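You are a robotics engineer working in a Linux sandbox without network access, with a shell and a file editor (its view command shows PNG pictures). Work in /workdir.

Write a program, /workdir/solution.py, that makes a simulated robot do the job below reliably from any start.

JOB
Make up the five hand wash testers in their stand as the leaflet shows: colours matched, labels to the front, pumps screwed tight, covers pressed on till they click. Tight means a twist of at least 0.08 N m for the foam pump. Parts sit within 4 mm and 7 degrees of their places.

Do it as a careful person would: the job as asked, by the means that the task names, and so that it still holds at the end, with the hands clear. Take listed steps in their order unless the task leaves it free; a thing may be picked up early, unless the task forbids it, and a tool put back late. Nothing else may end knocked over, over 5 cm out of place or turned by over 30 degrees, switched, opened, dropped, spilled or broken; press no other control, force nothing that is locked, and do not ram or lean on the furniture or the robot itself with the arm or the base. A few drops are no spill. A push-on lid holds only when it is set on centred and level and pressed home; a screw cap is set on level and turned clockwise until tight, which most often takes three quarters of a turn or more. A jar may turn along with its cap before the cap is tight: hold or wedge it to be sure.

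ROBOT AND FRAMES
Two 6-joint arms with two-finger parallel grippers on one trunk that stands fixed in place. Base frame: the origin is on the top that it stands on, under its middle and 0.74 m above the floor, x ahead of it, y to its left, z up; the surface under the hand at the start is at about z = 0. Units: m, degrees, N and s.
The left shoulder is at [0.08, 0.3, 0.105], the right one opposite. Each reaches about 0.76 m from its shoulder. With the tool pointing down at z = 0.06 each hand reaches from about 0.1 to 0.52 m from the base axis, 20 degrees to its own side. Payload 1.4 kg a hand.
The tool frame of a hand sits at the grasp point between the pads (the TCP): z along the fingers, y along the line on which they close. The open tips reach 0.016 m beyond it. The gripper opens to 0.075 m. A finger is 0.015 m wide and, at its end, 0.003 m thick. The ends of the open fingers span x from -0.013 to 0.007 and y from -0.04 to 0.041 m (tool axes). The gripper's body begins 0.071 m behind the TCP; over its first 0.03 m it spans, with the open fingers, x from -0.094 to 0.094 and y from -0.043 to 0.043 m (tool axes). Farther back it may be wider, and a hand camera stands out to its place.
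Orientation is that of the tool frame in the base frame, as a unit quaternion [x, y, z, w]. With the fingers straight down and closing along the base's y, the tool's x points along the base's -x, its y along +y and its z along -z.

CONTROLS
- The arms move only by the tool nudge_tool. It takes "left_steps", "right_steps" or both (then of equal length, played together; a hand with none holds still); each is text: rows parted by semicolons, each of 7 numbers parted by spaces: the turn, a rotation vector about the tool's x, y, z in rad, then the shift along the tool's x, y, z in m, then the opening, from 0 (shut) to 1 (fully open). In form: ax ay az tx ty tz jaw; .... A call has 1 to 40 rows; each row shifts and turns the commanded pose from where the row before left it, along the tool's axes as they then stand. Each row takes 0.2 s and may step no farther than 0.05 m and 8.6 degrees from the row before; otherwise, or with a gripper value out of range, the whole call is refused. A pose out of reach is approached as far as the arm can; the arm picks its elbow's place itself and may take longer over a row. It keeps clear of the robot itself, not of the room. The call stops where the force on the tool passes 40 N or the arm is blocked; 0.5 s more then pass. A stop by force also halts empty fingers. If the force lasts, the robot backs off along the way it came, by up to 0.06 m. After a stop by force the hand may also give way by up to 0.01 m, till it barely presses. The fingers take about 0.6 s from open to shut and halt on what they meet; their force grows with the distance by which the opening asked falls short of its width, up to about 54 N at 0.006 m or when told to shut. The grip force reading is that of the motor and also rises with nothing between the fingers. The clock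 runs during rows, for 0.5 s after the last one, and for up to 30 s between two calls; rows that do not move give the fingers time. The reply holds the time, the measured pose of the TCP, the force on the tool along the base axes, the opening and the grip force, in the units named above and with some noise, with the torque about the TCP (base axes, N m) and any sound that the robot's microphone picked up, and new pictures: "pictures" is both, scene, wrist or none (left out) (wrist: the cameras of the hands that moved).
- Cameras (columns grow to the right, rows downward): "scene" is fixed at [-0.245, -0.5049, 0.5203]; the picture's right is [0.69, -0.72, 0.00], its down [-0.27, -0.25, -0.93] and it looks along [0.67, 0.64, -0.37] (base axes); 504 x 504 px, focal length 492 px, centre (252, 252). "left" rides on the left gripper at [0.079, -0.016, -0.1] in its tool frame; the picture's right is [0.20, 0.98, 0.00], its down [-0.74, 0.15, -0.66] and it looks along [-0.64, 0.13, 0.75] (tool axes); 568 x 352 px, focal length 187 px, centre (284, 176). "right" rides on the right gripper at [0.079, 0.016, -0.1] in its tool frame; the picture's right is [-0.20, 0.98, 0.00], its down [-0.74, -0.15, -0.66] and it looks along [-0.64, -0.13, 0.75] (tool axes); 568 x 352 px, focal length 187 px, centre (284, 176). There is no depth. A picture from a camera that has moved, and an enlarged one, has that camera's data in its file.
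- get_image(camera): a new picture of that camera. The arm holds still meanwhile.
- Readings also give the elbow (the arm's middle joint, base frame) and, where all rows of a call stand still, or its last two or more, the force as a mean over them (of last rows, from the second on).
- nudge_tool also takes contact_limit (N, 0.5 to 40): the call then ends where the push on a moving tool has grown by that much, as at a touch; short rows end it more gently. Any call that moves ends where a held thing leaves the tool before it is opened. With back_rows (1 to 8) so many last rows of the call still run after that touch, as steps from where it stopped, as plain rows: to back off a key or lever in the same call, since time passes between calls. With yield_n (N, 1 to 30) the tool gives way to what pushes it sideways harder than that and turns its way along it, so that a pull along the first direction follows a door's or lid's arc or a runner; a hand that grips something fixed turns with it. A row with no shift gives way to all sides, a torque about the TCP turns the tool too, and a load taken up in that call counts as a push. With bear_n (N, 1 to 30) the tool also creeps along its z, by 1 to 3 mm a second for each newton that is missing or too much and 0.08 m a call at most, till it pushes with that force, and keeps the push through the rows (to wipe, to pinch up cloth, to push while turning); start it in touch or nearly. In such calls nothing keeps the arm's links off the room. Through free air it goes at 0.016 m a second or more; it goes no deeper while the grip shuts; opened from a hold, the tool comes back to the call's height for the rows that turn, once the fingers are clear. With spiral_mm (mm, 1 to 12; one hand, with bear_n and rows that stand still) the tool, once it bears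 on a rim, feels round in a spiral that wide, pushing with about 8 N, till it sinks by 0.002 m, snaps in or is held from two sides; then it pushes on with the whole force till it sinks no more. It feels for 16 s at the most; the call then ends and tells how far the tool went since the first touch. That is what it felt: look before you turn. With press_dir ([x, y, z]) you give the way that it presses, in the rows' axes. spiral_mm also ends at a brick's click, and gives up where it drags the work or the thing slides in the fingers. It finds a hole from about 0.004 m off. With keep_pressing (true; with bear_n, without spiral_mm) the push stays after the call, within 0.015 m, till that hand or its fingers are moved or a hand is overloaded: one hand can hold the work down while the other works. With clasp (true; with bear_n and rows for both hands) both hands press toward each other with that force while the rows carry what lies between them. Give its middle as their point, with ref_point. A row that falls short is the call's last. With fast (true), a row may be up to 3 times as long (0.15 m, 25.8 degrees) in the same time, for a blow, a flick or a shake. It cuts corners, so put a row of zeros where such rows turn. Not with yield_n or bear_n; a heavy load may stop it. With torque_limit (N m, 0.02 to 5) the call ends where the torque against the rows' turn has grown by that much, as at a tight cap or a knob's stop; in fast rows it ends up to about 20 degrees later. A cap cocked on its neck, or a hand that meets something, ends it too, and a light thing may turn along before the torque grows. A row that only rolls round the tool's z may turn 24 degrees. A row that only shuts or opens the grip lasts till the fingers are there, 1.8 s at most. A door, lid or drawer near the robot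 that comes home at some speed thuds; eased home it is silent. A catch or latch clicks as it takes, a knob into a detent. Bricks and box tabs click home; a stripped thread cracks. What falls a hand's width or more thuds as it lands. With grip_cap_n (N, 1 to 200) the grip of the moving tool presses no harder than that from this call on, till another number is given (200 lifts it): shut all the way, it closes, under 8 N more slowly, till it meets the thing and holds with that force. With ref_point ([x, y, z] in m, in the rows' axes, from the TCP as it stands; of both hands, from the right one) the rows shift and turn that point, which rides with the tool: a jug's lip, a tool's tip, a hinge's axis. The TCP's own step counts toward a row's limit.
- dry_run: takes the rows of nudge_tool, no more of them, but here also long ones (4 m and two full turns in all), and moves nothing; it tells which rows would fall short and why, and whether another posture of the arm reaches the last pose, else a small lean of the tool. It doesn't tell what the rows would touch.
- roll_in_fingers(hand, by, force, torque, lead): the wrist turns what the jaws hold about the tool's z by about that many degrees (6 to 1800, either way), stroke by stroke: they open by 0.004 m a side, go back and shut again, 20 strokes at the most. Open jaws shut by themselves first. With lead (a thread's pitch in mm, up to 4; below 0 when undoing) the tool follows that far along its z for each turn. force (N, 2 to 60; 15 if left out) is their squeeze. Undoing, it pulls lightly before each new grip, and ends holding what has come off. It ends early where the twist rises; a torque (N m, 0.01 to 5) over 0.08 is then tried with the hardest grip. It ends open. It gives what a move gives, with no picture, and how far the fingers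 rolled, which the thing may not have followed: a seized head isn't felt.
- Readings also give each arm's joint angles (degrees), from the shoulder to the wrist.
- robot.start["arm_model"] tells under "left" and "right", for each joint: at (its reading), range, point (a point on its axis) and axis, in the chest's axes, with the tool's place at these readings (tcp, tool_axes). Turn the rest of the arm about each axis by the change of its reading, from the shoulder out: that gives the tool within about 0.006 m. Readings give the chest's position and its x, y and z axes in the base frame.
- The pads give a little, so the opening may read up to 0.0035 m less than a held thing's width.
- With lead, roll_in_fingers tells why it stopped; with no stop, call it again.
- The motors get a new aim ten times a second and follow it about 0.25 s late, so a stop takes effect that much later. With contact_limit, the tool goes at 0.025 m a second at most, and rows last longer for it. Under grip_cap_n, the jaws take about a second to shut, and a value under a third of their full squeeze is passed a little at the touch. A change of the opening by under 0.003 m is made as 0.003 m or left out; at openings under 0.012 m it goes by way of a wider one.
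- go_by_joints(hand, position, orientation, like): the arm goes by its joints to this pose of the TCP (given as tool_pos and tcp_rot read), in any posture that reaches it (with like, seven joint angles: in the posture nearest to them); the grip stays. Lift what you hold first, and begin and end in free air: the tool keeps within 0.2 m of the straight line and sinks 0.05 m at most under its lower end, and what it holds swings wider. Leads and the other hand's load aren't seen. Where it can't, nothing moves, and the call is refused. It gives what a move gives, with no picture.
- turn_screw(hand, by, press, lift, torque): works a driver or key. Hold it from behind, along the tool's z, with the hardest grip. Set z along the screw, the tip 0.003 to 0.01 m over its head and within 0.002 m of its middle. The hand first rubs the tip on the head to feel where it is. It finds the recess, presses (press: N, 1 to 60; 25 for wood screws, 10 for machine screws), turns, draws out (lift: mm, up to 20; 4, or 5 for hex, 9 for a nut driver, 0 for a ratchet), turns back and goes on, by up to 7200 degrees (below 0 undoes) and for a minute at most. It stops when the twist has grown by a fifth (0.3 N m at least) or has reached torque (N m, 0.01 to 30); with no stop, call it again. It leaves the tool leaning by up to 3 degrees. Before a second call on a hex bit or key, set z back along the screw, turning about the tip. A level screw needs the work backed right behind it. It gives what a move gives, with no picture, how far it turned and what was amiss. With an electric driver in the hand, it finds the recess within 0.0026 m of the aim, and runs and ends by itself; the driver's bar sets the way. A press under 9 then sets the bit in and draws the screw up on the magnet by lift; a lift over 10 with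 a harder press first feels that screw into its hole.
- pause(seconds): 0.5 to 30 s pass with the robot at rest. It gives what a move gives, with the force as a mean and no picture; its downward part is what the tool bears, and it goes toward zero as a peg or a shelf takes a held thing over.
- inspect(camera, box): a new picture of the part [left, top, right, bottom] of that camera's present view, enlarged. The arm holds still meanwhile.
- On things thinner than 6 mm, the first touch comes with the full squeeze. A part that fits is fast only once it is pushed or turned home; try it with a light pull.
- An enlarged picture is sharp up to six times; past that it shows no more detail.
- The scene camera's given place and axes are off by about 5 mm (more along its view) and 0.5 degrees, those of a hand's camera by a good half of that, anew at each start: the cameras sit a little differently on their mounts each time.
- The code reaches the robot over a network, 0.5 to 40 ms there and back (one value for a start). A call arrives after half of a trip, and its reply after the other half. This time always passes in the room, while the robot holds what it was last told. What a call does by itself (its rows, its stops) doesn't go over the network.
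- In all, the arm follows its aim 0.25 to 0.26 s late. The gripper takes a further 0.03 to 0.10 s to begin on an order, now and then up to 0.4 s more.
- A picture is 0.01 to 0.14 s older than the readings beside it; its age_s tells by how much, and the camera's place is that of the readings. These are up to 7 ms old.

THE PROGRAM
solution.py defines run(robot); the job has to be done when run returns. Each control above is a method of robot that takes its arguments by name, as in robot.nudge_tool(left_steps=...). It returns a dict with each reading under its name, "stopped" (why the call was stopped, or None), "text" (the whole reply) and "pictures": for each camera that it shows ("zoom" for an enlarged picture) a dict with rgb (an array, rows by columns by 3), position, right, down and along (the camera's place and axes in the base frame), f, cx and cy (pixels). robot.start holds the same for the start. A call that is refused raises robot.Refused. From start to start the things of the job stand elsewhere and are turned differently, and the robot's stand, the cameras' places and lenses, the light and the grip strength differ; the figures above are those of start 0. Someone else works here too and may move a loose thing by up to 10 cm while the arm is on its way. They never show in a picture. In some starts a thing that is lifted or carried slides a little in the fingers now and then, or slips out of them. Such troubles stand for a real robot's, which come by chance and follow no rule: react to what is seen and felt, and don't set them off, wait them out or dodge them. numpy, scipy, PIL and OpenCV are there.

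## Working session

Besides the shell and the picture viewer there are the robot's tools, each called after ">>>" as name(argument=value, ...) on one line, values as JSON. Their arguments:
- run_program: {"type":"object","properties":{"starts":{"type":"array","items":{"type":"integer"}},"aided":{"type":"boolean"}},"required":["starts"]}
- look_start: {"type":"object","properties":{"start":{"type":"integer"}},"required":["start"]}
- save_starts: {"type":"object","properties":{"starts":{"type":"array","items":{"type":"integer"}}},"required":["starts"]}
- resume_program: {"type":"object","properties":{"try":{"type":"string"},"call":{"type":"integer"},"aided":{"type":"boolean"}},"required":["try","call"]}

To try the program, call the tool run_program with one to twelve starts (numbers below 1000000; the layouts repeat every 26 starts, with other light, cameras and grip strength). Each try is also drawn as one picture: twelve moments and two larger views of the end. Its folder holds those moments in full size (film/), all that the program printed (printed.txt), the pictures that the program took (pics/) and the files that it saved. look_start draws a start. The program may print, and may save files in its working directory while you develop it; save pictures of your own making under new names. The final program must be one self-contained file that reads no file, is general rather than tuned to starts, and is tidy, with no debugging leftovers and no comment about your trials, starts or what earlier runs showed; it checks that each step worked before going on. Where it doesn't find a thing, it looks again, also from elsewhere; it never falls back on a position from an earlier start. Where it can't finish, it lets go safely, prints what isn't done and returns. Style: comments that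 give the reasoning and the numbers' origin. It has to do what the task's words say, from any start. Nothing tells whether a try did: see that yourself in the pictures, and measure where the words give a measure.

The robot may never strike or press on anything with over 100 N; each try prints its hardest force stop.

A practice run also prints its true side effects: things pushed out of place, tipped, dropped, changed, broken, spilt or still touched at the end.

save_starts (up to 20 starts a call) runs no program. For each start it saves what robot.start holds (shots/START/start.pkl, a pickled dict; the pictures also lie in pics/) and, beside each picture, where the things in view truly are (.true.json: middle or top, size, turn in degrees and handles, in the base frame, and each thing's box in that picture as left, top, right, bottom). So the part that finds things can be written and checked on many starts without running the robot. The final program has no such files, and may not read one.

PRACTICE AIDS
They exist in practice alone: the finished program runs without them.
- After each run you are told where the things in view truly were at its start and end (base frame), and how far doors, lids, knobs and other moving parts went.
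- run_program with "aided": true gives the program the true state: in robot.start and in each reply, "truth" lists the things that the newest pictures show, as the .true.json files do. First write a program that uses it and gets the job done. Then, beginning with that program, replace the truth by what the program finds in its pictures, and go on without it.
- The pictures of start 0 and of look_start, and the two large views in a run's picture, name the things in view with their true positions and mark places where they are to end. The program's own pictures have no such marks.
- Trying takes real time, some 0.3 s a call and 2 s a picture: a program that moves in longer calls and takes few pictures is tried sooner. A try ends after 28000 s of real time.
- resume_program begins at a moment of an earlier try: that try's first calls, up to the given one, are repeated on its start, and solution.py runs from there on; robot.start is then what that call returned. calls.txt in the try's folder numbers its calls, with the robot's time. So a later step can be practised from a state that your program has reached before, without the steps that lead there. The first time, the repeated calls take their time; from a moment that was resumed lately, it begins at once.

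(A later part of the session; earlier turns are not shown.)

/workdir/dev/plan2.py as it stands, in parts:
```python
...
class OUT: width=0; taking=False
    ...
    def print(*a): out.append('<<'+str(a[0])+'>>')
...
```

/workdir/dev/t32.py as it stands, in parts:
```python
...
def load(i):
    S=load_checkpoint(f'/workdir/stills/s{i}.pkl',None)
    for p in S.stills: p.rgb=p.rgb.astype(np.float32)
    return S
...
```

```bash
cd /workdir; cat src/90_handle.py src/95_job.py; sed -n 110,262p src/60_arm.py
```

```text
# ---------------------------------------------------------------- taking and putting

class Handler(Surveyor):
    """Carries parts about, and looks before and after each step."""

    def __init__(self, robot):
        super().__init__(robot)
        self.attempt = None

    def approach(self, arm, part, frame, start, work):
        """Brings the hand to the pose `start`, from where it will work at other poses on a part at this frame."""
        self.attempt = part, (arm, work[-1])
        first = arm.eased(start, 2 * DEG)
        if first is None:
            raise Trouble(f"the {arm.side} arm can't get to the {part.name}")
        self.travel(arm, [first, *arm.solve(np.array(work))], part, frame)

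    def shun_attempt(self):
        """Has the planner try something else than what has just gone wrong."""
        if self.attempt:
            part, how = self.attempt
            part.shunned.append(how)
        self.attempt = None

    def move(self, part, carry):
        """Takes a part and delivers it, if there is a way."""
        if np.isfinite(carry.cost):
            self.take(part, carry)
            self.deliver(carry.arm)
        return np.isfinite(carry.cost)

    def make_room(self, part):
        """Puts aside one of the loose parts that crowd round a part; False if there is none, or none can be taken."""
        loose = [each for each in self.world.parts if each.found and each.parent is None and each is not part
                 and not (each.kind is PUMPS and each.upright)]
        room = clearances(carried(part.frame[None], part.shape.outposts), loose)[0, 1:]
        for other in [loose[k] for k in np.argsort(room) if room[k] < FAR]:
            other.in_the_way = True
            try:
                if self.move(other, self.planner.carry(other)):
                    return True
            finally:
                other.in_the_way = False
        return False

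    def take(self, part, carry):
        arm, part.origin = carry.arm, part.frame
        arm.opening, planned = carry.opening, part.frame @ carry.grasp
        self.approach(arm, part, part.frame, backed(planned, APPROACH), [planned])
        for distance in (APPROACH / 3, 0):
            self.look(arm, part)
            change = gap(planned, part.frame @ carry.grasp)
            if not part.found or size(change[:3]) > 6 * MM or size(change[3:]) > 8 * DEG:
                self.attempt = None
                raise Trouble(f"the {part.name} is not as it was")
            arm.line(backed(part.frame @ carry.grasp, distance), 0.5)
        self.look(arm)
        arm.settle(part.frame @ carry.grasp, 1.5 * MM, PAD)
        arm.jaws(0, part.kind.squeeze)
        if arm.empty or abs(arm.width - carry.width) > 4 * MM:
            arm.jaws(carry.opening)
            self.world.lose(part)
            raise Trouble(f"the fingers did not close on the {part.name}")
        self.belief.attach(part, arm)
        arm.held, arm.sounds, arm.free_at, part.found = part, "", 0.0, True
        self.belief.doubt(part, (0.7, 1.5, 0.3), (1, 1, 3), arm.frame @ pose(PAD))
        self.lift(arm)

    def lift(self, arm):
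        """Draws the held part up out of what it sits in. Looks can deceive, so it goes at least as high as it came from."""
        part = arm.held
        arm.retreat(UP * max(self.planner.rise(part, part.frame) + HOVER, arm.free_at - arm.frame[2, 3]), 0.4)
        self.examine(arm, part)

    def hold_at(self, arm, frame, height):
        """The hand's pose that has the held part at a height over the frame."""
        return shifted(frame @ inverse(arm.held.state), UP * height)

    def deliver(self, arm, tries=4):
        """Takes the held part to its seat, or to a stopover on the way there; failing that, back."""
        part = arm.held
        for left in range(tries, -1, -1):
            home, frame = self.planner.destination(arm, onward=left > 0)
            spin, rise, in_hand = inverse(part.goal) @ frame, self.planner.rise(part, frame), part.state
            above = [self.hold_at(arm, frame, rise + more) for more in np.linspace(SLIDE, 0, 3) + HOVER]
            start = next((T for T in above if arm.chain.room(arm.solve(T)) > 2 * DEG), above[-1])
            self.approach(arm, part, frame, start, [self.hold_at(arm, frame, 0)])
            arm.free_at = arm.frame[2, 3]
            self.look(arm)
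            seen = self.examine(arm, part) > 0.2
            if left and (self.has_slid(part, in_hand) or (home and not seen)):
                continue
            if not home:
                return self.put_down(arm, frame, rise)
            if all(self.pass_gate(arm, spin, *gate) for gate in part.kind.gates):
                part.fast = "snap" in arm.sounds
                self.let_go(arm, part.base)
                return self.measure(arm, part, min(part.state[2, 3] - part.seat[2, 3], part.kind.gates[-1, 0]))
            self.shun_attempt()
            self.lift(arm)

    def has_slid(self, part, before):
        """Whether the part has moved so far in the hand that the plan for it no longer holds."""
        change = gap(pose(PAD), part.state @ inverse(before) @ pose(PAD))
        return size(change[:3]) > 4 * MM or size(change[3:]) > 5 * DEG

    def put_down(self, arm, frame, rise):
        part = arm.held
        arm.settle(self.hold_at(arm, frame, rise), 2.5 * MM)
        arm.line(self.hold_at(arm, frame, 0), 0.3, free=False)
        self.let_go(arm, None)
        part.askew &= np.allclose(frame[:, 3], part.origin[:, 3])
        self.world.lay(part, frame, 2, 4)
        self.look(arm, part)

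    def pass_gate(self, arm, spin, height, tolerance, caught):
        """Lines the held part up at a height over its seat. False if it is caught higher up."""
        part, in_hand = arm.held, arm.held.state
        for attempt in range(6):
            arm.line(self.hold_at(arm, part.goal @ spin, height), 0.25, free=height == part.kind.gates[0, 0])
            seen = self.examine(arm, part) > 0.2
            miss = gap(part.goal @ spin, part.frame)
            if miss[2] > caught or self.has_slid(part, in_hand) or not (seen or height < part.kind.gates[0, 0]):
                return False
            # The joints move in jerks of a millimetre or so: what is nearly good will do after some tries.
            if size(miss[:2]) + 0.02 * size(miss[3:]) < tolerance + attempt * 0.25 * MM:
                return True
        return size(miss[:2]) < tolerance + 2 * MM

    def let_go(self, arm, parent):
        part, arm.held = arm.held, None
        self.belief.attach(part, parent)
        arm.jaws(min(arm.width + SPARE_OPENING, FULL_OPENING))
        arm.back_off(APPROACH)

    def measure(self, arm, part, guess):
        """How high a part stands over its seat."""
        if not self.seen_on_base(arm, part, guess, 0.25):
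            raise Trouble(f"the {part.name} is not in its place")
        return gap(part.goal, part.frame)[2]
# ---------------------------------------------------------------- the job

MOVES = 14    # how often a part is picked up before it is left for the next round
TIGHT = 0.14    # N m: the 0.08 asked for, with a margin for the joints' friction


class Job(Handler):

    def screw(self, pump):
        """Turns the pump clockwise until it is down on the neck and has withstood two strokes in a row.

        The pads slip at 0.01 to 0.02 N m for each newton of squeeze, so 18 N tightens and spares the thread.
        """
        arm, sweep = self.planner.sweep(pump)
        height, squeeze, withstood = gap(pump.goal, pump.frame)[2], 12 + 6 * pump.fastenings, 0

        def poses():
            return shifted(pump.goal @ sweep, UP * np.clip(height, 0, THREAD))

        arm.opening = SCREW_OPENING
        self.approach(arm, pump, pump.goal, backed(poses()[0], APPROACH), poses())
        self.look(arm)
        arm.line(poses()[0], 0.5)
        self.look(arm)
        for _ in range(4 + 80 // len(sweep)):
            # The pads centre a cocked pump one way only: after a quarter turn the next grip centres it the other way.
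            steps = 7 if height > 1.5 * THREAD else len(sweep)
            withstood = withstood + 1 if self.stroke(arm, poses()[:steps], squeeze) else 0
            height = self.measure(arm, pump, height)
            if withstood == 2:
                pump.fast = height < THREAD / 2
                if pump.fast:
                    break
                # It binds while still high, so it is cocked: a stroke backward lets it drop level.
                self.stroke(arm, poses()[::-1], squeeze + 6)
                withstood = 0
        arm.back_off(APPROACH)

    def stroke(self, arm, poses, squeeze):
        """Goes open to the first pose and shut through the rest. True if the twist stopped that."""
        path = arm.solve(poses)
        here = np.abs(path - arm.q).sum(1).argmin()
        if here:
            arm.follow(path[here - 1::-1])
        arm.settle(poses[0], 2 * MM, PAD)
        arm.jaws(0, squeeze)
        try:
            arm.follow(path[1:], free=False, torque_limit=TIGHT)
        except Stopped:
            pass
        withstood = "torque" in (arm.reply["stopped"] or "")
        arm.jaws(SCREW_OPENING)
        return withstood

    def press(self, cover):
        """Presses on the cover's top, harder step by step, until it is heard to click."""
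        arm, tips = self.planner.push(cover)
        corner = place(inverse(tips), COVER_TOP)

        def over(height):
            return shifted(cover.goal @ tips, UP * height)

        arm.opening, arm.sounds = 0.0, ""
        self.approach(arm, cover, cover.goal, backed(over(0), APPROACH / 2), [over(0)])
        self.look(arm)
        arm.line(over(6 * MM), 0.4)
        self.examine(arm, cover)
        arm.settle(over(6 * MM), 1 * MM, corner)
        # Once the fingers rest on the top, friction keeps them in place while the joints' springs are wound up.
        arm.line(over(-2 * MM), 0.2, free=False)
        touch, per_newton = arm.aim, arm.per_newton(arm.q, place(arm.frame, corner))
        try:
            for force in PUSHES:
                aim = touch + force * per_newton
                if "snap" not in arm.sounds and arm.chain.room(aim) > -3 * DEG:
                    arm.send(np.vstack([np.linspace(arm.aim, aim, 6)[1:], aim]))
        finally:
            cover.fast = "snap" in arm.sounds
        arm.send(np.linspace(arm.aim, touch, 6)[1:])
        arm.back_off(APPROACH / 2)
        self.measure(arm, cover, 0)

    def advance(self, parts):
        """Does the next step for one of the parts: fastens one that is on its base, or moves the easiest."""
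        for part in parts:
            if part.placed:
                part.fastenings += 1
                (self.screw if part.kind is PUMPS else self.press)(part)
                if not part.fast:
                    raise Trouble(f"the {part.name} is not fast yet")
                return
        carries = {part: self.planner.carry(part) for part in parts}
        # A lying part goes first: it takes a steeply tilted hand, which needs the next places empty.
        part = min(parts, key=lambda each: carries[each].cost + each.moves + 40 * each.upright)
        part.moves += 1 if np.isfinite(carries[part].cost) else 3
        if not self.move(part, carries[part]) and not self.make_room(part):
            # Its place may have been misjudged, so it is searched for anew.
            self.world.lose(part)
            raise Trouble(f"no hand can bring the {part.name} to its place")

    def recover(self, arm):
        """Gets a hand empty and into free air after a step has gone wrong."""
        if arm.held:
            # When a thing leaves them, the fingers halt; shutting them tells whether it is still there.
            part, arm.held = arm.held, None
            arm.jaws(0)
            if arm.empty:
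                self.world.lose(part)
            else:
                arm.held = part
                self.lift(arm)
                self.deliver(arm, tries=0)
        if not arm.empty and not arm.opening:
            arm.jaws(min(arm.width + SPARE_OPENING, FULL_OPENING))
        if self.planner.hemmed_in(arm):
            arm.back_off(APPROACH)

    def done(self, part):
        return part.placed and (part.fast or part.kind is BOTTLES)

    def work_through(self, parts):
        """Works until these parts are done or given up."""
        while True:
            self.attempt = None
            self.look_round()
            waiting = [part for part in parts if part.found and not self.done(part)
                       and (part.fastenings < 5 if part.placed else part.moves < MOVES)
                       and (part.kind is BOTTLES or self.done(part.base))]
            if not waiting:
                return
            self.advance(waiting)

    def work(self):
        """Bottles, then pumps, then covers, as the leaflet has it. After any trouble it goes on from what it sees."""
        world, rounds = self.world, 0
        for _ in range(80):
            try:
                for arm in self.arms:
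                    self.recover(arm)
                for parts in (world.bottles, world.pumps, world.covers):
                    self.work_through(parts)
                rounds += 1
                if rounds == 3 or all(map(self.done, world.parts)):
                    return
                # What was hidden or hemmed in before may be within reach now that the top is clearer.
                for part in world.parts:
                    part.sought, part.moves = False, min(part.moves, MOVES // 2)
            except Exception as trouble:    # also a refused call, or a fit that fails in its arithmetic
                print(trouble)
                self.shun_attempt()

    def finish(self):
        """Lets go, takes the hands away and tells what is not done."""
        # The arm that has reached farther over goes first.
        for arm in sorted(self.arms, key=lambda each: each.sign * each.frame[1, 3]):
            try:
                if arm.held:
                    self.let_go(arm, None)
                self.park(arm)
            except Exception as trouble:
                print(trouble)
        undone = [part.name for part in self.world.parts if not self.done(part)]
        print("Not done: " + ", ".join(undone) if undone else "All five testers are made up.")


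def run(robot):
    job = Job(robot)
    try:
        job.first_survey()
        job.work()
    except Exception as trouble:    # whatever it is, the hands still have to let go and get clear
        print(trouble)
    job.finish()
        return shifted(self.chain.forward(q + self.offsets), self.shift)

    def balls(self, q, opening):
        """Balls that fill hand and arm, for an array of readings and openings: (poses, balls, 4)."""
        hand = hand_balls(np.broadcast_to(opening, len(q)))
        hand[:, -1, :3] += self.lens.state[:3, 3]
        links = shifted(self.chain.links(q + self.offsets), self.shift)
        arm = [carried(links[:, link], np.r_[point, radius][None]) for link, point, radius in self.knuckles]
        return np.concatenate([carried(links[:, 5] @ self.chain.home, hand)] + arm, 1)

    def per_newton(self, q, point):
        """How far each joint's spring is wound up when the hand presses straight down on a point with 1 N."""
        return -self.chain.screws(q + self.offsets, point - self.shift)[2] / STIFFNESS

    # ---- how it moves

    def steps(self, start, end):
        """Joint aims that lead from start to end, each within one row's reach of the last."""
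        step = gap(*self.chain.forward(np.array([start, end])))
        if size(step[:3]) < 0.048 and size(step[3:]) < 8.4 * DEG:
            return [end]
        return self.steps(start, (start + end) / 2) + self.steps((start + end) / 2, end)

    def as_text(self, aims):
        """The robot's rows for going from the first of the joint aims through the others."""
        poses = self.chain.forward(np.array(aims))
        rows = [(*rotvec(D[:3, :3]), *D[:3, 3], self.opening / FULL_OPENING) for D in np.linalg.inv(poses[:-1]) @ poses[1:]]
        return {f"{self.side}_steps": "; ".join(" ".join(f"{v:.6f}" for v in row) for row in rows)}

    def send(self, aims, **options):
        """Plays one row for each set of joint aims, or several where one would be too long."""
        path = [self.aim]
        for aim in aims:
            path += self.steps(path[-1], aim)
        for first in range(0, len(path) - 1, 40):
            stretch = path[first:first + 41]
            self.heed(self.robot.nudge_tool(**self.as_text(stretch), pictures="none", **options))
            self.aim, stopped = stretch[-1], self.reply["stopped"]
            self.sounds += "".join(line for line in self.reply["text"].splitlines() if line.startswith("heard"))
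            if stopped:
                self.forget_aim()
                raise Stopped(f"the {self.side} arm stopped: {stopped}")
            if self.held and self.empty:
                raise Trouble(f"the {self.held.name} has slipped out")

    def rehearse(self, path):
        """Asks the robot whether it would follow a path: if it swerves round itself, it may hit other things."""
        self.learn_aim()
        rows = self.rows(np.vstack([self.q, path]), 1.0)[1:]
        rows = rows[::-1][::math.ceil(len(rows) / 40)][::-1]
        if "every row is in reach" not in self.robot.dry_run(**self.as_text([self.aim, *rows]))["text"]:
            raise Trouble(f"the {self.side} arm would come too near the robot itself")

    @property
    def empty(self):
        """Whether the fingers are nearer together than the thinnest hold, a pump's tube, lets them come."""
        return self.width < 1.6 * MM

    def forget_aim(self):
        """After a touch, neither the aim nor what the joints have lately missed it by can be trusted."""
        self.aim, self.aim_known, self.sag = self.q, False, np.zeros(6)

    def learn_aim(self):
        """Rows count from the last aim, which is not told. A move by joints to where it is sets it."""
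        if not self.aim_known:
            here, T = self.q, self.chain.forward(self.q)
            try:
                self.heed(self.robot.go_by_joints(hand=self.side, position=T[:3, 3].tolist(),
                                                  orientation=to_quaternion(T[:3, :3]).tolist()))
                self.aim, self.aim_known = here, True
            except self.robot.Refused:
                self.aim = here

    def rows(self, path, pace):
        """A path through joint readings, cut into rows of even speed."""
        fine = np.vstack([np.linspace(a, b, 8, endpoint=False) for a, b in zip(path, path[1:])] + [path[-1]])
        poses = self.chain.forward(fine)
        shift = np.linalg.norm(np.diff(poses[:, :3, 3], axis=0), axis=1) / ROW_SHIFT
        turn = np.linalg.norm(np.diff(poses[:, :3, :3], axis=0), axis=(1, 2)) / math.sqrt(2) / ROW_TURN
        run = np.r_[0, np.cumsum(np.maximum(shift, turn))] / pace
        marks = np.linspace(0, run[-1], math.ceil(run[-1] + 1e-6) + 1)
        return np.array([np.interp(marks, run, joint) for joint in fine.T]).T

    def follow(self, path, pace=1.0, free=True, **options):
        """Runs along joint readings, each aim leading by the joint's deadband, and rests without strain.

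        What the joints then miss by in free air is partly the arm's weight, and is allowed for next time.
        """
        if self.chain.room(np.array(path)).min() < min(self.chain.room(self.q), 0) - 1 * DEG:
            raise Trouble(f"a pose is out of the {self.side} arm's reach")
        self.learn_aim()
        rows = self.rows(np.vstack([self.q, path]), pace)
        aims = rows[1:] + np.clip(np.diff(rows, axis=0) / (0.1 * DEG), -1, 1) * DEADBAND
        aims = np.vstack([aims, aims[-1], aims[-1], rows[-1]]) + self.sag
        self.send(np.clip(aims, self.chain.low, self.chain.high), **options)
        # In free air the hand comes to rest within 8 mm of its aim.
        miss = size(gap(*self.chain.forward(np.array([self.q, rows[-1]])))[:3])
        if np.abs(rows[-1] - self.q).max() > 8 * DEG or (free and miss > 11 * MM):
            self.forget_aim()
            raise Stopped(f"the {self.side} arm was held up")
        if free:
            ran = np.abs(rows[-1] - rows[max(len(rows) - 4, 0)]) > 0.3 * DEG
            self.sag = np.clip(self.sag + 0.3 * ran * (rows[-1] - self.q), -1.5 * DEG, 1.5 * DEG)

    def go(self, way, then=()):
        """Follows a planned way, if the robot accepts that and what is to come after it, and remembers it."""
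        self.rehearse([*way, *then])
        self.trail = [self.q, *way]
        self.follow(way)

    def line(self, goal, pace=1.0, free=True):
        """Goes straight to a pose."""
        step = gap(self.frame, goal)
        shares = np.linspace(0, 1, 2 + int(size(step[:3]) / (10 * MM) + size(step[3:]) / (4 * DEG)))[1:]
        path = self.solve(np.array([moved(self.frame, step * share) for share in shares]))
        # A motor has to cross its play before the link follows.
        way = np.clip((path[-1] + self.offsets - self.angles) / (0.1 * DEG), -1, 1)
        self.follow(path + PLAY * np.where(np.abs(way) == 1, way, self.play), pace, free)

    def eased(self, T, room=3 * DEG):
        """The readings for a pose, leant outward as little as the wrist's range demands; None if that fails."""
        outward = unit((T[:3, 3] - self.chain.points[0]) * (1, 1, 0))
        q = self.solve(np.array([moved(T, np.r_[0, 0, 0, np.cross(outward, UP) * a * DEG]) for a in range(0, 61, 2)]))
        q[:, 5] = np.clip(q[:, 5], self.chain.low[5] + room, self.chain.high[5] - room)
        good = self.chain.room(q) > 0.99 * room
        return q[good.argmax()] if good.any() else None

    def retreat(self, step, pace=0.5):
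        """Shifts the hand out of a tight spot, as far and as straight as the arm allows."""
        path = [self.eased(shifted(self.frame, step * share), 0.5 * DEG) for share in np.linspace(0, 1, 7)[1:]]
        self.follow([self.q] + [q for q in path if q is not None], pace, free=False)

    def back_off(self, distance):
        self.retreat(-distance * self.frame[:3, 2])

    def settle(self, goal, tolerance, point=(0, 0, 0)):
        """Corrects until a point (tool frame) is within the tolerance of where the goal puts it."""
        for attempt in range(6):
            miss = size(place(goal, point) - place(self.frame, point)) + 0.02 * size(gap(self.frame, goal)[3:])
            if miss < tolerance:
                break
            if attempt > 1 and miss > tolerance + 3 * MM:
                self.forget_aim()
                raise Trouble(f"something is in the {self.side} hand's way")
            if attempt < 5:
                self.line(goal)

    def jaws(self, opening, force=None):
        """Opens or shuts at rest; the fingers need about a second."""
        self.opening = opening
        self.send(np.tile(self.aim, (5, 1)), **({"grip_cap_n": force} if force else {}))
```

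View /workdir/runs/041_start1016/film.png

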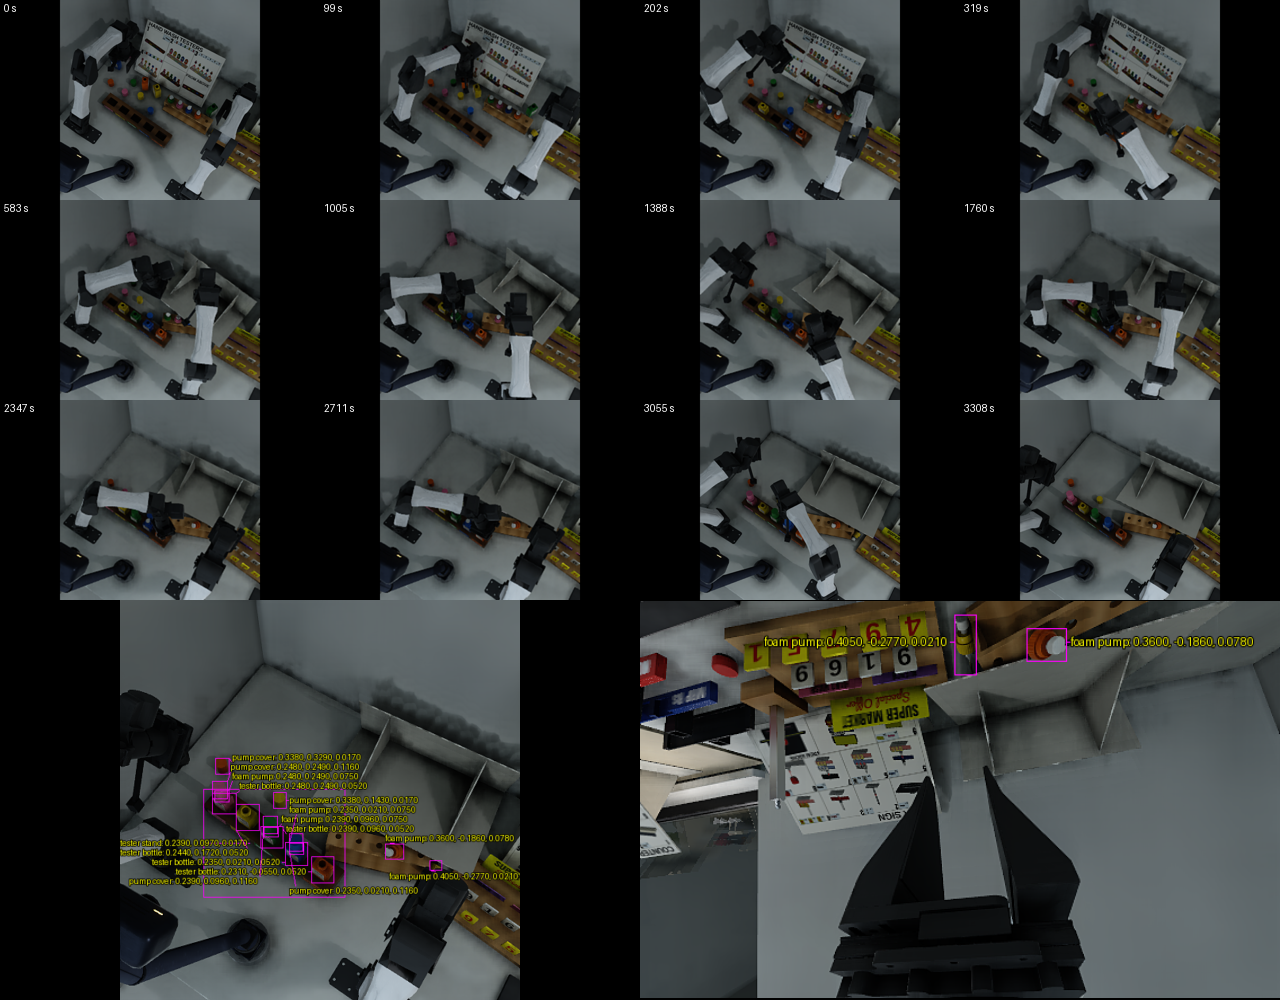

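```bash
cd /workdir; cat runs/041_start1016/printed.txt | sort | uniq -c | sort -rn | head -20; cat dev/calls.py; python3 dev/calls.py runs/041_start1016 left 208 231 | grep nudge | cut -c1-220; python3 dev/calls.py runs/041_start1016 right 350 360 | grep nudge | cut -c1-220
```

```text
     11 the left arm was held up
      9 the right arm was held up
      4 the orange pump is not fast yet
      2 the rack has been moved
      2 the pink bottle is not as it was
      2 the orange pump is not in its place
      2 no hand can bring the yellow pump to its place
      1 the yellow pump is not as it was
      1 the left arm stopped: stopped in row 4 (left hand): the held thing left the tool; the commanded pose is now the measured one
      1 the blue pump is not as it was
      1 cpu 1100 wall 4669
      1 Not done: yellow cover, orange cover, yellow pump, orange pump
import pickle,sys,numpy as np
np.set_printoptions(precision=2,suppress=True,linewidth=200)
st,calls=pickle.load(open(sys.argv[1]+'/log.pkl','rb'))[:2]; side=sys.argv[2]
for k in range(int(sys.argv[3]),int(sys.argv[4])):
    n,kw,r=calls[k-1]
    if isinstance(r,str): print(k,n,r); continue
    if side+'_tool_pos' not in r: print(k,n,list(r),r['text'][:200]); continue
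    rows=kw.get(side+'_steps'); s=''
    if rows:
        R=np.array([[float(v) for v in x.split()] for x in rows.split(';')]); s=f'{len(R)} rows sum {np.degrees(R[:,:3].sum(0))} {R[:,3:6].sum(0)*1e3}'
    print(k,n[:5],r.get('time'),np.array(r[side+'_joint angles'])[[0,1,3,4,5,6]],np.array(r[side+'_tool_pos'])*1e3,'F',np.array(r[side+'_contact_force']),s,r['stopped'] or '')
    if len(sys.argv)>5: print('    ',r['text'][:int(sys.argv[5])])
210 nudge 247.2 [ -8.6  36.7  64.9  60.2  77.4 -40.5] [529.5 362.6  85. ] F [-0.6  0.  -0.9]  
213 nudge 250.0 [ -4.8  31.2  55.9  75.8  81.3 -23. ] [489.4 328.2 160.8] F [3.6 0.7 2.4] 22 rows sum [ -28.32   -3.45 -116.34] [ 170.96  -47.97 -108.13] stopped in row 4 (left hand): the held thing left the tool; the co
214 nudge 251.5 [ -4.8  31.2  55.9  75.9  81.3 -23. ] [489.3 328.2 160.5] F [1.3 0.8 0.8] 5 rows sum [0. 0. 0.] [0. 0. 0.] 
220 nudge 255.8 [-0.1  5.5 76.5 78.4 89.7  0. ] [378.9 299.9 220. ] F [-1.8 -0.4 -2.5] 7 rows sum [ -7.29  -1.11 -18.28] [ 75.51 -52.18 -87.31] 
223 nudge 264.3 [  0.9  26.2  96.4  13.  121.7  29.3] [567.7 360.6  71.5] F [-2.   0.5  0. ] 12 rows sum [-23.81 -30.01 -35.72] [-90.96  -1.87 227.59] 
226 nudge 266.2 [ -1.1  32.7  91.5  10.7 120.4  28.6] [591.9 376.4  50.5] F [ 0.5 -0.5  0.4] 6 rows sum [-1.07  0.11 -1.02] [ 3.16 -0.57 38.68] 
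229 nudge 267.9 [ -2.1  35.2  89.6  10.3 118.8  27.2] [599.4 382.3  40.8] F [-4.6 -0.6  4.4] 5 rows sum [-0.52  0.02 -0.2 ] [ 1.35  1.7  21.99] 
350 nudge 497.5 [ 34.2 -10.7  74.2  58.4 119.1  19.1] [ 374.5 -169.   372.3] F [0.  0.2 0.5]  
352 nudge 506.1 [ 34.2 -10.7  74.2  58.4 119.1  19.1] [ 374.5 -168.9  372.3] F [-0.5 -0.4  0.9]  
355 nudge 510.3 [ 12.7  20.5  85.3  65.7 110.1  37.9] [ 423.6 -250.2  101.7] F [1.5 1.  1.4] 13 rows sum [28.39 46.42 13.63] [143.89 -67.12 251.59] 
359 nudge 513.9 [ 16.   20.5  72.3  79.8 110.5  41.1] [ 413.  -230.9  157.9] F [-0.7  0.5  1. ] 7 rows sum [-0.12 -0.08 -0.17] [ -1.44   2.61 -60.66] 
```

```bash
cd /workdir; cat src/80_plan.py
```

```text
# ---------------------------------------------------------------- planning

FAR = 0.03    # clearances over this make no difference
HOVER, APPROACH = 9 * MM, 60 * MM
SCREW_OPENING = 44 * MM
PUSHES = (12, 20, 27, 33, 38)    # N on a cover, step by step; the last stays under the robot's 40 N stop
SLIDE = 25 * MM    # room kept under a load, which may slide down in the fingers
STOPOVER = 4.0    # what a new grip is worth; a finger that passes a thing by 4 mm costs about 1.3
Carry = namedtuple("Carry", "cost arm grasp width opening")
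# The robot's own parts, with the room that it keeps round them by its dry runs: 12 and 33 mm.
POLE = Thing(Shape([turned(None, (0, 67), (90, 67)), turned(None, (90, 52), (600, 52))]), np.eye(4))
ARM_BASE = Shape([block(None, (-45, 40), (-105, 105), (0, 22)), turned(None, (0, 85), (170, 85))])
# Left hand's x, y, z, heading and tilt for looking on while the other hand works; mirrored for the right.
PERCHES = list(itertools.product((0.18, 0.28, 0.38), (0.03, 0.17, 0.3), (0.27, 0.36), range(-150, 151, 30), (-30, 0, 30, 60)))


def own_side(arm, x, y, z, heading, tilt):
    return tool_pose((x, arm.sign * y, z), arm.sign * heading * DEG, tilt * DEG)


def in_the_way(eyes, points, balls):
    """For each eye, with its set of balls: the share of the points that are behind one of them."""
    sights, centres = points - eyes[:, None], balls[..., :3] - eyes[:, None]
    lengths = np.linalg.norm(sights, axis=2)[..., None]
    along = sights @ centres.transpose(0, 2, 1) / lengths
    aside = (centres ** 2).sum(2)[:, None] - along ** 2
    return ((along > 0.025) & (along < lengths) & (aside < balls[:, None, :, 3] ** 2)).any(2).mean(1)


def clearances(balls, things):
    """For each set of balls (sets, balls, 4): how near it comes to the top and to each thing."""
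    least = np.full((len(balls), 1 + len(things)), FAR)
    least[:, 0] = np.minimum((balls[..., 2] - balls[..., 3]).min(1), FAR)
    x, y, z, radius = np.ascontiguousarray(balls.reshape(-1, 4).T)
    for column, thing in zip(least.T[1:], things):
        corners, near = place(thing.frame, thing.shape.corners), np.arange(len(x))
        for values, low, high in zip((z, y, x), corners.min(0)[::-1] - FAR, corners.max(0)[::-1] + FAR):
            near = near[np.abs(values[near] - (low + high) / 2) - radius[near] < (high - low) / 2]
        if len(near):
            local = place(inverse(thing.frame), np.c_[x[near], y[near], z[near]])
            np.minimum.at(column, near // balls.shape[1], thing.shape.distance(local) - radius[near])
    return least


def crowding(clearance, wanted):
    return ((np.maximum(wanted - clearance, 0) / wanted) ** 2).sum(-1)


class Planner:
    """Chooses arms, grasps and ways that are in reach and keep clear of things."""

    def __init__(self, world):
        self.world = world
        self.fixed = self.own = [POLE] + [Thing(ARM_BASE, pose(arm.chain.points[0] * (1, 1, 0))) for arm in world.arms]

    def fence_in(self, pictures):
        """Finds the left wall, and presumes the back wall, the leaflet and other goods just beyond the things of the job.

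        Those are not searched for, so the hand keeps out of these spaces as far as the job lets it.
        """
        def box(x, y, height):
            return Thing(Shape([block(None, x, y, (0, height))]), np.eye(4))

        world = self.world
        spots = np.array([thing.frame[:3, 3] for thing in world.known()]) / MM
        # The seam lies some 5 mm before the wall's face.
        wall = wall_seam(pictures, spots[:, 1].max() * MM) / MM + 5
        self.fixed = self.own + [box((-300, 900), (wall, wall + 200), 900)]
        world.surroundings = [box((max(spots[:, 0].max() + 100, 640), 900), (-700, 700), 900), box((150, 700), (-700, -470), 450)]
        if world.rack.found:
            corners = place(world.rack.frame, RACK.corners) / MM
            (near, right, _), foot = corners.min(0), corners[:, 0].max() + 15
            left = min([wall] + [y - 35 for x, y, _ in spots if x > foot and y > 200])
            foot = max([foot] + [x + 20 for x, y, _ in spots if right < y < left])
            board = box((0, 200), (-700, left), 450)
            board.state = pose((foot * MM, 0, 0), rot((0, 25 * DEG, 0)))
            tray, tiles = (box((near - 100, 700), (-700, right - apart), height) for apart, height in ((50, 16), (68, 64)))
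            world.surroundings += [board, tray, tiles]
            # Some of those goods are painted like the parts.
            world.spots = TOP[tiles.shape.distance(TOP + UP * 0.03) > 0]

    def obstacles(self, but=None):
        return self.world.known(but) + self.fixed

    def rise(self, part, frame):
        """How far a part at this frame has to go straight up to be free of what it sits in."""
        heights = np.arange(0, 0.12, 2 * MM)
        core = np.vstack([np.zeros(4), part.shape.outposts[::6] - (0, 0, 0, 2 * MM)])
        inside = clearances(carried(shifted(np.tile(frame, (len(heights), 1, 1)), heights[:, None] * UP), core),
                            self.world.known(part))[:, 1:].min(1) < 0
        return heights[inside].max(initial=0) + HOVER

    def rate(self, arm, tools, opening, part, rise=0.0):
        """The cost of working on a part at each tool pose, with the way in and the way up; infinite if it can't be done."""
        shape, tools = tools.shape[:-2], tools.reshape(-1, 4, 4)
        cost, opening = np.full(len(tools), np.inf), np.broadcast_to(opening, shape).ravel()
        # The pads close about level, and from above.
        chosen = np.flatnonzero((np.abs(tools[:, 2, 1]) < (0.7 if part.askew else 0.3)) & (tools[:, 2, 2] < -0.25))
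        tools = tools[chosen]
        q = arm.solve(np.array([tools, backed(tools, APPROACH / 3), shifted(tools, UP * rise), backed(tools, APPROACH)]))
        room = arm.chain.room(q).min(0, initial=np.inf)
        # At the start of the way in, the hand may lean a little to spare its wrist.
        reached = arm.chain.room(np.array([*q[:3], q[3] - np.eye(6)[3] * 9 * DEG])).min(0, initial=np.inf) > 2.5 * DEG
        if reached.any():
            chosen, tools, tilt = chosen[reached], tools[reached], np.arccos(-tools[reached, 2, 2].clip(-1, 1))
            balls = np.concatenate([arm.balls(each[reached], opening[chosen]) for each in q], 1)
            hard, soft = clearances(balls, self.obstacles(part)), clearances(balls, self.world.surroundings)[:, 1:]
            # Far over on the other side, the other arm is hard to keep out of the way.
            crossing = np.maximum(-arm.sign * tools[:, 1, 3] - 0.05, 0) / 0.1
            # Swung past square, the arm has its wrist behind the pole and its elbow to the wall.
            behind = np.maximum(np.abs(q[0, reached, 0]) - 100 * DEG, 0) / (20 * DEG)
            cost[chosen] = (np.where(hard.min(1) > 0.5 * MM, 3 * crowding(hard, 12 * MM), np.inf)
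                            + crowding(soft, 12 * MM) + 2 * crowding(soft + 12 * MM, 12 * MM)
                            + crowding(room[reached, None], 12 * DEG) + (tilt / (45 * DEG)) ** 2 + crossing ** 2 + behind ** 2)
            for tried in (T for each, T in part.shunned if each is arm):
                unlike = ((tools - tried)[:, :3] / (0.7, 0.7, 0.7, 0.03)) ** 2
                cost[chosen] += 2.5 * np.exp(-unlike.sum((1, 2)))
        return cost.reshape(shape)

    def rate_grasps(self, arm, part, frames, grasps, widths, spare=SPARE_OPENING):
        """Costs by frame, spin and grasp, of holding the part at each of the frames."""
        spun = frames[:, None] @ part.kind.spins
        opening = np.minimum(widths + spare, FULL_OPENING)
        return self.rate(arm, spun[:, :, None] @ grasps, opening, part, self.rise(part, frames[0]))

    def on_free_spots(self, part, postures):
        """Frames at which a part in one of these postures can be put down well clear of other things."""
        things = self.obstacles(part) + self.world.surroundings
        spots = TOP[::7][(TOP[::7, 0] > 0.14) & (TOP[::7, 0] < 0.44) & (np.abs(TOP[::7, 1]) < 0.36)]
        balls = np.c_[spots + UP * 0.02, np.full(len(spots), part.shape.radius + 0.02)][:, None]
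        crowd = crowding(clearances(balls, things)[:, 1:], FAR) + np.linalg.norm(spots - (0.28, 0, 0), axis=1)
        chosen = []
        # More places are weighed for a part that has been giving trouble.
        for _ in range(7 + min(part.moves, 8)):
            chosen.append(spots[crowd.argmin()])
            crowd[np.linalg.norm(spots - chosen[-1], axis=1) < 0.09] = np.inf
        frames = np.concatenate([shifted(postures, spot) for spot in chosen])
        room = clearances(carried(frames, part.shape.outposts), things)[:, 1:].min(1)
        return frames[room > min(12 * MM, np.median(room) - 1 * MM)]

    def stopovers(self, part):
        """Where a part can be put down for a new grip: standing, if it can stand, or with the same side up as it has fallen."""
        proper, *lying = part.kind.rests
        postures = [] if part.kind is PUMPS else [yaws(proper, 360 if part.kind.round else 30)]
        if part.kind is PUMPS or not part.upright:
            lying += [rest @ TURN_ABOUT for rest in lying]
            postures.append(yaws(max(lying, key=lambda rest: rest[2, :3] @ part.frame[2, :3]), 30))
        if part.kind is COVERS and lean_of(part.frame) > 135 * DEG:
            postures.append([END_OVER])
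        return self.on_free_spots(part, np.concatenate(postures))

    def costs(self, part, frames, spare=SPARE_OPENING):
        """By frame, arm, spin and grasp: the cost of holding the part there."""
        kind = part.kind
        return np.stack([self.rate_grasps(arm, part, frames, kind.grasps, kind.widths, spare) for arm in self.world.arms], 1)

    def detours(self, part, at_goal):
        """Stopovers, the cost of each grasp at each of them, and the cost of getting on from there."""
        frames = self.stopovers(part)
        there = self.costs(part, frames).min(2)
        if part.in_the_way:
            return frames, np.zeros(len(frames)), there.min(0)
        onward = at_goal
        for _ in range(3):
            to_go = STOPOVER + (there + part.kind.costs + onward).min((1, 2))
            onward = np.minimum(at_goal, (there + to_go[:, None, None]).min(0))
        return frames, to_go, onward

    def carry(self, part):
        """The best way to take hold of a part so as to bring it to its goal, by stopovers if need be."""
        kind, spares = part.kind, (SPARE_OPENING, SPARE_OPENING / 2)
        # Where room is short, the fingers may come in with half of their usual spare opening.
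        wide, snug = (self.costs(part, part.frame[None], spare)[0] + kind.costs for spare in spares)
        taking, onward = np.array([wide, snug + 1.5]), self.costs(part, part.goal[None])[0].min(1)
        if part.in_the_way or (taking + onward[:, None]).min() > STOPOVER:
            onward = self.detours(part, onward)[2]
        cost = taking + onward[:, None]
        o, a, s, g = np.unravel_index(cost.argmin(), cost.shape)
        return Carry(cost.min(), self.world.arms[a], kind.spins[s] @ kind.grasps[g], kind.widths[g], kind.widths[g] + spares[o])

    def destination(self, arm, onward=True):
        """Where to take the held part as it really lies in the hand: whether to its goal, and the frame there.

        The place that it came from is the last resort, and the first if it is not to go onward.
        """
        part, grasp = arm.held, inverse(arm.held.state)[None]

        def rate(frames):
            return self.rate_grasps(arm, part, frames, grasp, arm.width)[..., 0]

        ends, cost = part.goal[None], rate(part.goal[None]) + (0 if onward and not part.in_the_way else np.inf)
        if cost.min() > STOPOVER:
            frames, to_go, _ = self.detours(part, self.costs(part, part.goal[None])[0].min(1))
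            ends = np.concatenate([ends, [part.origin], frames])
            cost = np.concatenate([cost, rate(ends[1:2]) + 50 * onward, rate(frames) + np.minimum(to_go, 100)[:, None]])
        if np.isinf(cost.min()):
            # It has swung too far in the fingers to be set down flat, so it is lowered as it hangs.
            hanging = pose(R=part.frame[:3, :3]) @ pose(-part.shape.middle)
            frames = self.on_free_spots(part, yaws(shifted(hanging, -UP * place(hanging, part.shape.corners)[:, 2].min()), 30))
            ends, cost = np.concatenate([ends, frames]), np.concatenate([cost, rate(frames)])
        if np.isinf(cost.min()):
            raise Trouble(f"the {part.name} can't be put down as it lies in the hand")
        end, s = np.unravel_index(cost.argmin(), cost.shape)
        return end == 0, ends[end] @ part.kind.spins[s]

    def sweep(self, pump):
        """The arm, and the hand's poses in the pump's frame, for the best long clockwise stroke."""
        kind, best = pump.kind, (np.inf, None, None)
        grasps = kind.spins[:, None] @ kind.grasps
        for arm in self.world.arms:
            worst = cost = self.rate(arm, pump.goal @ grasps, SCREW_OPENING, pump)
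            for steps in range(1, 12):
                worst = np.maximum(worst, np.roll(cost, -steps, 0))
                s, g = np.unravel_index(worst.argmin(), worst.shape)
                stroke = grasps[(s + np.arange(steps, -1, -1)) % len(grasps), g]
                best = min(best, (worst.min() + 25 / steps, arm, stroke), key=FIRST)
        if best[1] is None:
            raise Trouble(f"no hand can turn the {pump.name}")
        return best[1:]

    def push(self, cover):
        """The arm, and the hand's pose in the cover's frame, that has the shut fingers on the middle of its top.

        Pressed off its middle, a cover tips and does not click; a tilted hand touches with a known corner.
        """
        tips = np.array([tool_pose(COVER_TOP, 0, tilt * DEG) @ pose(-TIP_CORNERS[int(tilt > 0)]) for tilt in (-30, -20, -10, 10, 20, 30)])
        tips = (cover.kind.spins[:, None] @ tips).reshape(-1, 4, 4)
        cost = np.array([self.rate(arm, cover.goal @ tips, 0.0, cover) for arm in self.world.arms])
        if np.isinf(cost.min()):
            raise Trouble(f"no hand can press the {cover.name}")
        # The wrist is soft: its aim lies up to 30 degrees beyond it, and that too has to be within its range.
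        for a, k in np.argwhere(np.isfinite(cost)):
            arm = self.world.arms[a]
            q = arm.solve(cover.goal @ tips[k])
            aim = q + PUSHES[-1] * arm.per_newton(q, place(cover.goal, COVER_TOP))
            cost[a, k] += 3 * crowding(arm.chain.room(aim[None]), 8 * DEG)
        a, k = np.unravel_index(cost.argmin(), cost.shape)
        return self.world.arms[a], tips[k]

    def hemmed_in(self, arm):
        return clearances(arm.balls(arm.q[None], arm.width), self.world.known(arm.held)).min() < 15 * MM

    def ways(self, arm, start, goal):
        """Lists of readings that lead from one set of readings to another: straight, or over two raised corners."""
        ends, corners = arm.forward(np.array([start, goal])), [start, goal]
        yield [goal]
        for height in (0.13, 0.17, 0.21, 0.25, 0.3):
            for k, T in enumerate(ends):
                raised = arm.eased(shifted(T, UP * (height - T[2, 3])))
                if height > T[2, 3] and raised is not None:
                    corners[k] = raised
            yield corners + [goal]
            # Half way, the hand may be drawn in to pass inside what stands far out, or go higher still.
            T = arm.forward(sum(corners) / 2)
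            for step in ((arm.chain.points[0] - T[:3, 3]) * (0.25, 0.25, 0), UP * 0.06):
                between = arm.eased(shifted(T, step))
                if between is not None:
                    yield [corners[0], between, corners[1], goal]
            # The wrist passes the pole best while the arm is folded as it is behind it.
            folded = max(corners, key=lambda q: abs(q[0]))
            if abs(folded[0]) > 90 * DEG:
                for swing in (45, 70):
                    yield [corners[0], np.r_[math.copysign(swing * DEG, folded[0]), folded[1:]], corners[1], goal]

    def route(self, arm, goal, also=()):
        """The way that keeps hand and load clearest of everything, and of these too; None if all ways touch something."""
        things, shunned = self.obstacles(arm.held) + list(also), self.world.surroundings + self.world.known(arm.held)

        def judged(way):
            q = arm.rows(np.vstack([arm.q, *way]), 0.4)
            balls = below = arm.balls(q, max(arm.width, arm.opening))
            lean = 0
            if arm.held:
                frames = arm.forward(q) @ arm.held.state
                balls, below = (np.concatenate([balls, carried(shifted(frames, -UP * by), arm.held.shape.outposts)], 1)
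                                for by in (0, SLIDE))
                lean = np.arccos(np.clip(frames[:, 2, 2], -1, 1)).max() * (arm.held.kind is BOTTLES)
            hard, soft = clearances(balls, things), clearances(below, shunned)
            # No way can be clearer than its own ends.
            depth = max((np.minimum(np.minimum(hard[0], hard[-1]), 0) - hard).max(), 0)
            cost = 3 * crowding(hard, 0.025).sum() + crowding(soft, 0.025).sum() / 2 + 0.1 * len(q) + (lean / (20 * DEG)) ** 2
            return cost + 1e4 * depth / FAR, depth, way

        best = min(map(judged, self.ways(arm, arm.q, goal)), key=FIRST)
        if best[1] > 1 * MM:
            # Out of a tight corner, the way by which the arm came may be the only one.
            best = min(best, *(judged(arm.trail[::-1] + way) for way in self.ways(arm, arm.trail[0], goal)), key=FIRST)
        if best[1] > 1 * MM:
            # Where all of those touch something, the best one's corners are shaken at random to free it.
            chance, (low, high) = np.random.default_rng(0), (arm.chain.low + 3 * DEG, arm.chain.high - 3 * DEG)
            way = best[2] if len(best[2]) > 1 else list(np.linspace(arm.q, goal, 4)[1:])
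            for _ in range(400):
                way, k = list(way), chance.integers(len(way) - 1)
                way[k] = np.clip(way[k] + chance.normal(size=6) * chance.choice((4, 12)) * DEG * (1, 1, 1, 2, 2, 3), low, high)
                best = min(best, judged(way), key=FIRST)
                way = best[2] if len(best[2]) > 1 else way
        return best[2] if best[1] < 3 * MM else None

    def perches(self, arm, path, part, frame):
        """The best few readings for the other arm while this one goes along a path. They are clear of it and,
        if it works on a part at some frame, have a view of that which runs across that of this hand's camera."""
        other, rows = arm.partner, arm.rows(np.vstack([arm.q, path]), 1.0)
        q = other.solve(np.array([own_side(other, *perch) for perch in PERCHES]))
        q = np.vstack([other.q, q[other.chain.room(q) > 8 * DEG]])
        balls, swept = other.balls(q, other.width), arm.balls(rows, FULL_OPENING)
        effort = np.abs(q - other.q).max(1)
        cost = 0.4 * (effort > 0) + 0.2 * effort + 10 * crowding(clearances(balls, self.obstacles() + self.world.surroundings), FAR)
        if part:
            points, lenses = place(frame, part.shape.corners[::7]), other.forward(q) @ other.lens.state
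            eyes, spot = lenses[:, :3, 3], points.mean(0)
            x, y, z = spin(lenses[:, :3, :3].transpose(0, 2, 1), spot - eyes).T
            far, sight = np.linalg.norm(spot - eyes, axis=1), unit(spot - place(arm.forward(rows[-1]), arm.lens.state[:3, 3]))
            blocked = in_the_way(eyes, points, np.concatenate([balls, np.tile(swept[-1], (len(q), 1, 1))], 1))
            others = [thing for thing in self.world.known(part) if thing is not part.base] + self.world.surroundings
            for k in np.flatnonzero(cost < 3):
                blocked[k] = max(blocked[k], hidden(eyes[k], points, others).mean())
            view = 4 * blocked + 2 * ((spot - eyes) @ sight / far) ** 2 + (far / 0.6) ** 2
            cost += np.where((np.abs(x) < 1.25 * z) & (np.abs(y) < 0.75 * z), view, 7)
        swept = swept.reshape(-1, 4)
        for k, each in enumerate(balls):
            room = (cdist(each[:, :3], swept[:, :3]) - each[:, 3:] - swept[:, 3]).min()
            cost[k] += 8 * crowding(np.array([room]), 0.07) if room > 0.025 else np.inf
        return [q[k] for k in np.argsort(cost)[:4] if np.isfinite(cost[k])]
```

```bash
cd /workdir; python3 - <<'E'
import pickle
st,calls=pickle.load(open('runs/041_start1016/log.pkl','rb'))[:2]
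print([(k+1,c[1].get('camera')) for k,c in enumerate(calls) if c[0] in('get_image','inspect') and 214<k<360])
E
python3 dev/calls.py runs/041_start1016 left 231 352 | grep nudge | cut -c1-125 | awk 'NR%1==0' | grep -v "F \[ *-\?[01]\.[0-9]* *-\?[01]\.[0-9]* *-\?[01]\.[0-9]*\]" | head -40
```

```text
[(216, 'left'), (217, 'right'), (221, 'left'), (224, 'left'), (225, 'right'), (227, 'left'), (228, 'right'), (234, 'left'), (235, 'right'), (237, 'left'), (238, 'right'), (244, 'left'), (245, 'right'), (247, 'left'), (248, 'right'), (252, 'left'), (253, 'right'), (254, 'scene'), (256, 'left'), (257, 'right'), (258, 'scene'), (264, 'left'), (265, 'right'), (266, 'scene'), (272, 'left'), (273, 'right'), (274, 'scene'), (280, 'left'), (281, 'right'), (282, 'scene'), (283, 'left'), (284, 'right'), (287, 'left'), (290, 'left'), (293, 'left'), (296, 'left'), (299, 'left'), (302, 'left'), (305, 'left'), (308, 'right'), (311, 'left'), (312, 'scene'), (318, 'left'), (319, 'scene'), (325, 'left'), (326, 'scene'), (332, 'left'), (333, 'scene'), (339, 'left'), (340, 'scene'), (346, 'left'), (347, 'scene'), (353, 'left'), (356, 'scene'), (357, 'left'), (360, 'scene')]
231 nudge 270.6 [  1.9  25.7  95.6  15.5 121.6  30.7] [565.  350.8  74.7] F [-2.   0.1 -1.2] 7 rows sum [ 0.1  0.1 -0.1] [ -1
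239 nudge 280.0 [ -1.7  36.6  87.2  13.2 117.8  27.4] [601.3 375.3  35.6] F [-5.4 -1.7  4.7] 5 rows sum [-0.17 -0.03 -0.14] [
246 nudge 292.5 [  0.1  35.5  86.   17.4 123.9  33. ] [594.4 372.3  49.3] F [-4.8 -0.9  3.7] 6 rows sum [-2.59 -0.2  -2.07] [
249 nudge 295.0 [  4.4  28.4  89.   24.1 127.   37.4] [566.5 339.6  81.1] F [2.8 0.5 0.1] 7 rows sum [0.73 0.86 1.09] [ -1.61
251 nudge 303.5 [ -0.4  37.4  71.7  37.8 118.8  39.6] [590.2 359.4  77. ] F [-3.1  0.7 -0.6] 5 rows sum [-0.8   8.77 -2.03] [
255 nudge 305.6 [ -2.5  42.2  69.3  35.  116.9  37.3] [604.9 375.2  52.5] F [-5.7 -0.7  0.3] 6 rows sum [-0.59  0.2  -0.16] [
259 nudge 307.4 [ -2.9  44.   66.9  35.5 114.7  34.8] [611.  374.4  47.5] F [-3.  -2.1  6.4] 5 rows sum [-0.47 -0.51 -0.05] [
267 nudge 319.2 [ -1.6  43.8  64.9  40.7 119.   40.5] [602.3 370.7  56.1] F [-2.9 -0.6  2.4] 6 rows sum [-2.35 -0.12 -2.54] [
269 nudge 321.9 [  2.   37.7  64.9  48.9 120.6  44.1] [578.6 339.9  99.2] F [1.8 0.7 0. ] 7 rows sum [0.32 0.19 0.09] [ -0.83
271 nudge 329.1 [  0.5  40.2  66.3  42.9 120.8  43.6] [593.6 354.5  78.1] F [-6.8 -0.3 -1.4] 4 rows sum [-0.54 -1.08 -1.69] [
275 nudge 331.1 [ -1.2  44.   64.2  40.5 117.4  40.4] [606.7 363.1  57.3] F [-2.6  0.1  3. ] 6 rows sum [-0.17  0.03  0.07] [
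277 nudge 333.8 [  2.2  37.9  64.7  48.6 119.4  43.9] [581.1 335.4  98.8] F [ 5.3 -0.9  0.5] 7 rows sum [ 0.09  0.08 -0.05] [
279 nudge 341.4 [  3.9  35.3  81.7  27.1 129.7  42.6] [585.8 347.9  64.5] F [ 4.4 -1.3 -0.4] 5 rows sum [ -2.51 -11.45  -1.52
286 nudge 347.8 [ 0.3  5.3 76.6 77.9 90.2  0.2] [380.6 299.1 221.1] F [ 2.5 -0.6  3.7] 12 rows sum [28.82 28.49 44.64] [  72.
310 nudge 428.2 [  0.4  39.6  68.1  42.3 119.8  42.4] [589.  352.8  73.5] F [-3.6  0.7 -1.7] 20 rows sum [-34.07 -71.45   0.9
313 nudge 430.6 [ -1.9  43.4  65.8  38.7 117.4  39.1] [606.3 369.5  56.9] F [-0.8  0.2  2.5] 6 rows sum [-0.03 -0.27 -0.02] [
315 nudge 433.3 [  1.8  36.9  66.2  46.8 119.2  42.8] [581.4 338.9 100.4] F [-2.2 -0.6 -1.4] 7 rows sum [ 0.09  0.08 -0.05] [
320 nudge 443.3 [ -1.2  44.   64.6  40.  117.4  39.7] [607.1 363.1  55.7] F [0.1 0.3 4.7] 6 rows sum [-0.73 -0.   -0.72] [ 0.
322 nudge 445.9 [  2.1  38.   64.7  48.1 118.9  43.3] [582.5 334.8  97.5] F [ 2.  -0.1  1.5] 7 rows sum [ 0.09  0.08 -0.05] [
327 nudge 456.4 [ -1.3  43.7  64.9  40.  117.4  40.2] [606.  364.1  56.2] F [-4.  -1.2  1.9] 6 rows sum [ 0.13 -0.01  0.28] [
329 nudge 459.1 [  2.1  37.5  65.   48.  119.1  43.9] [582.3 335.4 100.9] F [-2.1  0.7 -1.8] 7 rows sum [ 0.09  0.08 -0.05] [
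331 nudge 466.7 [  0.8  39.6  66.9  42.7 120.8  43.2] [592.3 351.8  80.1] F [-2.   0.3  0. ] 4 rows sum [-1.56 -1.58 -1.09] [
334 nudge 468.6 [ -1.3  43.7  65.   40.  117.4  40.3] [605.6 363.7  55.6] F [-2.3 -0.8  2.5] 6 rows sum [-0.25  0.05 -0.21] [
336 nudge 471.3 [  2.4  37.2  66.5  47.4 119.2  43.9] [579.  333.   95.7] F [-4.7  0.7 -2.3] 7 rows sum [ 0.09  0.08 -0.04] [
341 nudge 481.9 [ -1.3  43.9  64.3  39.9 117.   39.9] [608.5 362.6  58.5] F [ 3.5 -0.5  7.6] 6 rows sum [-0.    0.14  0.31] [
343 nudge 484.6 [  2.1  37.4  64.1  48.3 118.9  43.5] [583.9 334.9 106. ] F [ 4.  -0.8  1.8] 7 rows sum [ 0.09  0.08 -0.05] [
345 nudge 492.8 [  0.5  39.7  67.   42.7 120.5  42.9] [591.7 353.7  78.4] F [ 3.5 -0.3  1.1] 5 rows sum [-2.2  -1.48 -1.21] [
348 nudge 494.8 [ -1.1  44.2  64.   40.7 117.5  40.2] [606.8 362.4  56.8] F [-5.  -1.   2.9] 6 rows sum [-0.18 -0.05 -0.2 ] [
350 nudge 497.5 [  2.4  38.   64.   48.8 119.2  43.7] [582.8 332.8 100.8] F [ 2.5 -0.5 -0.2] 7 rows sum [ 0.09  0.08 -0.04] [
```

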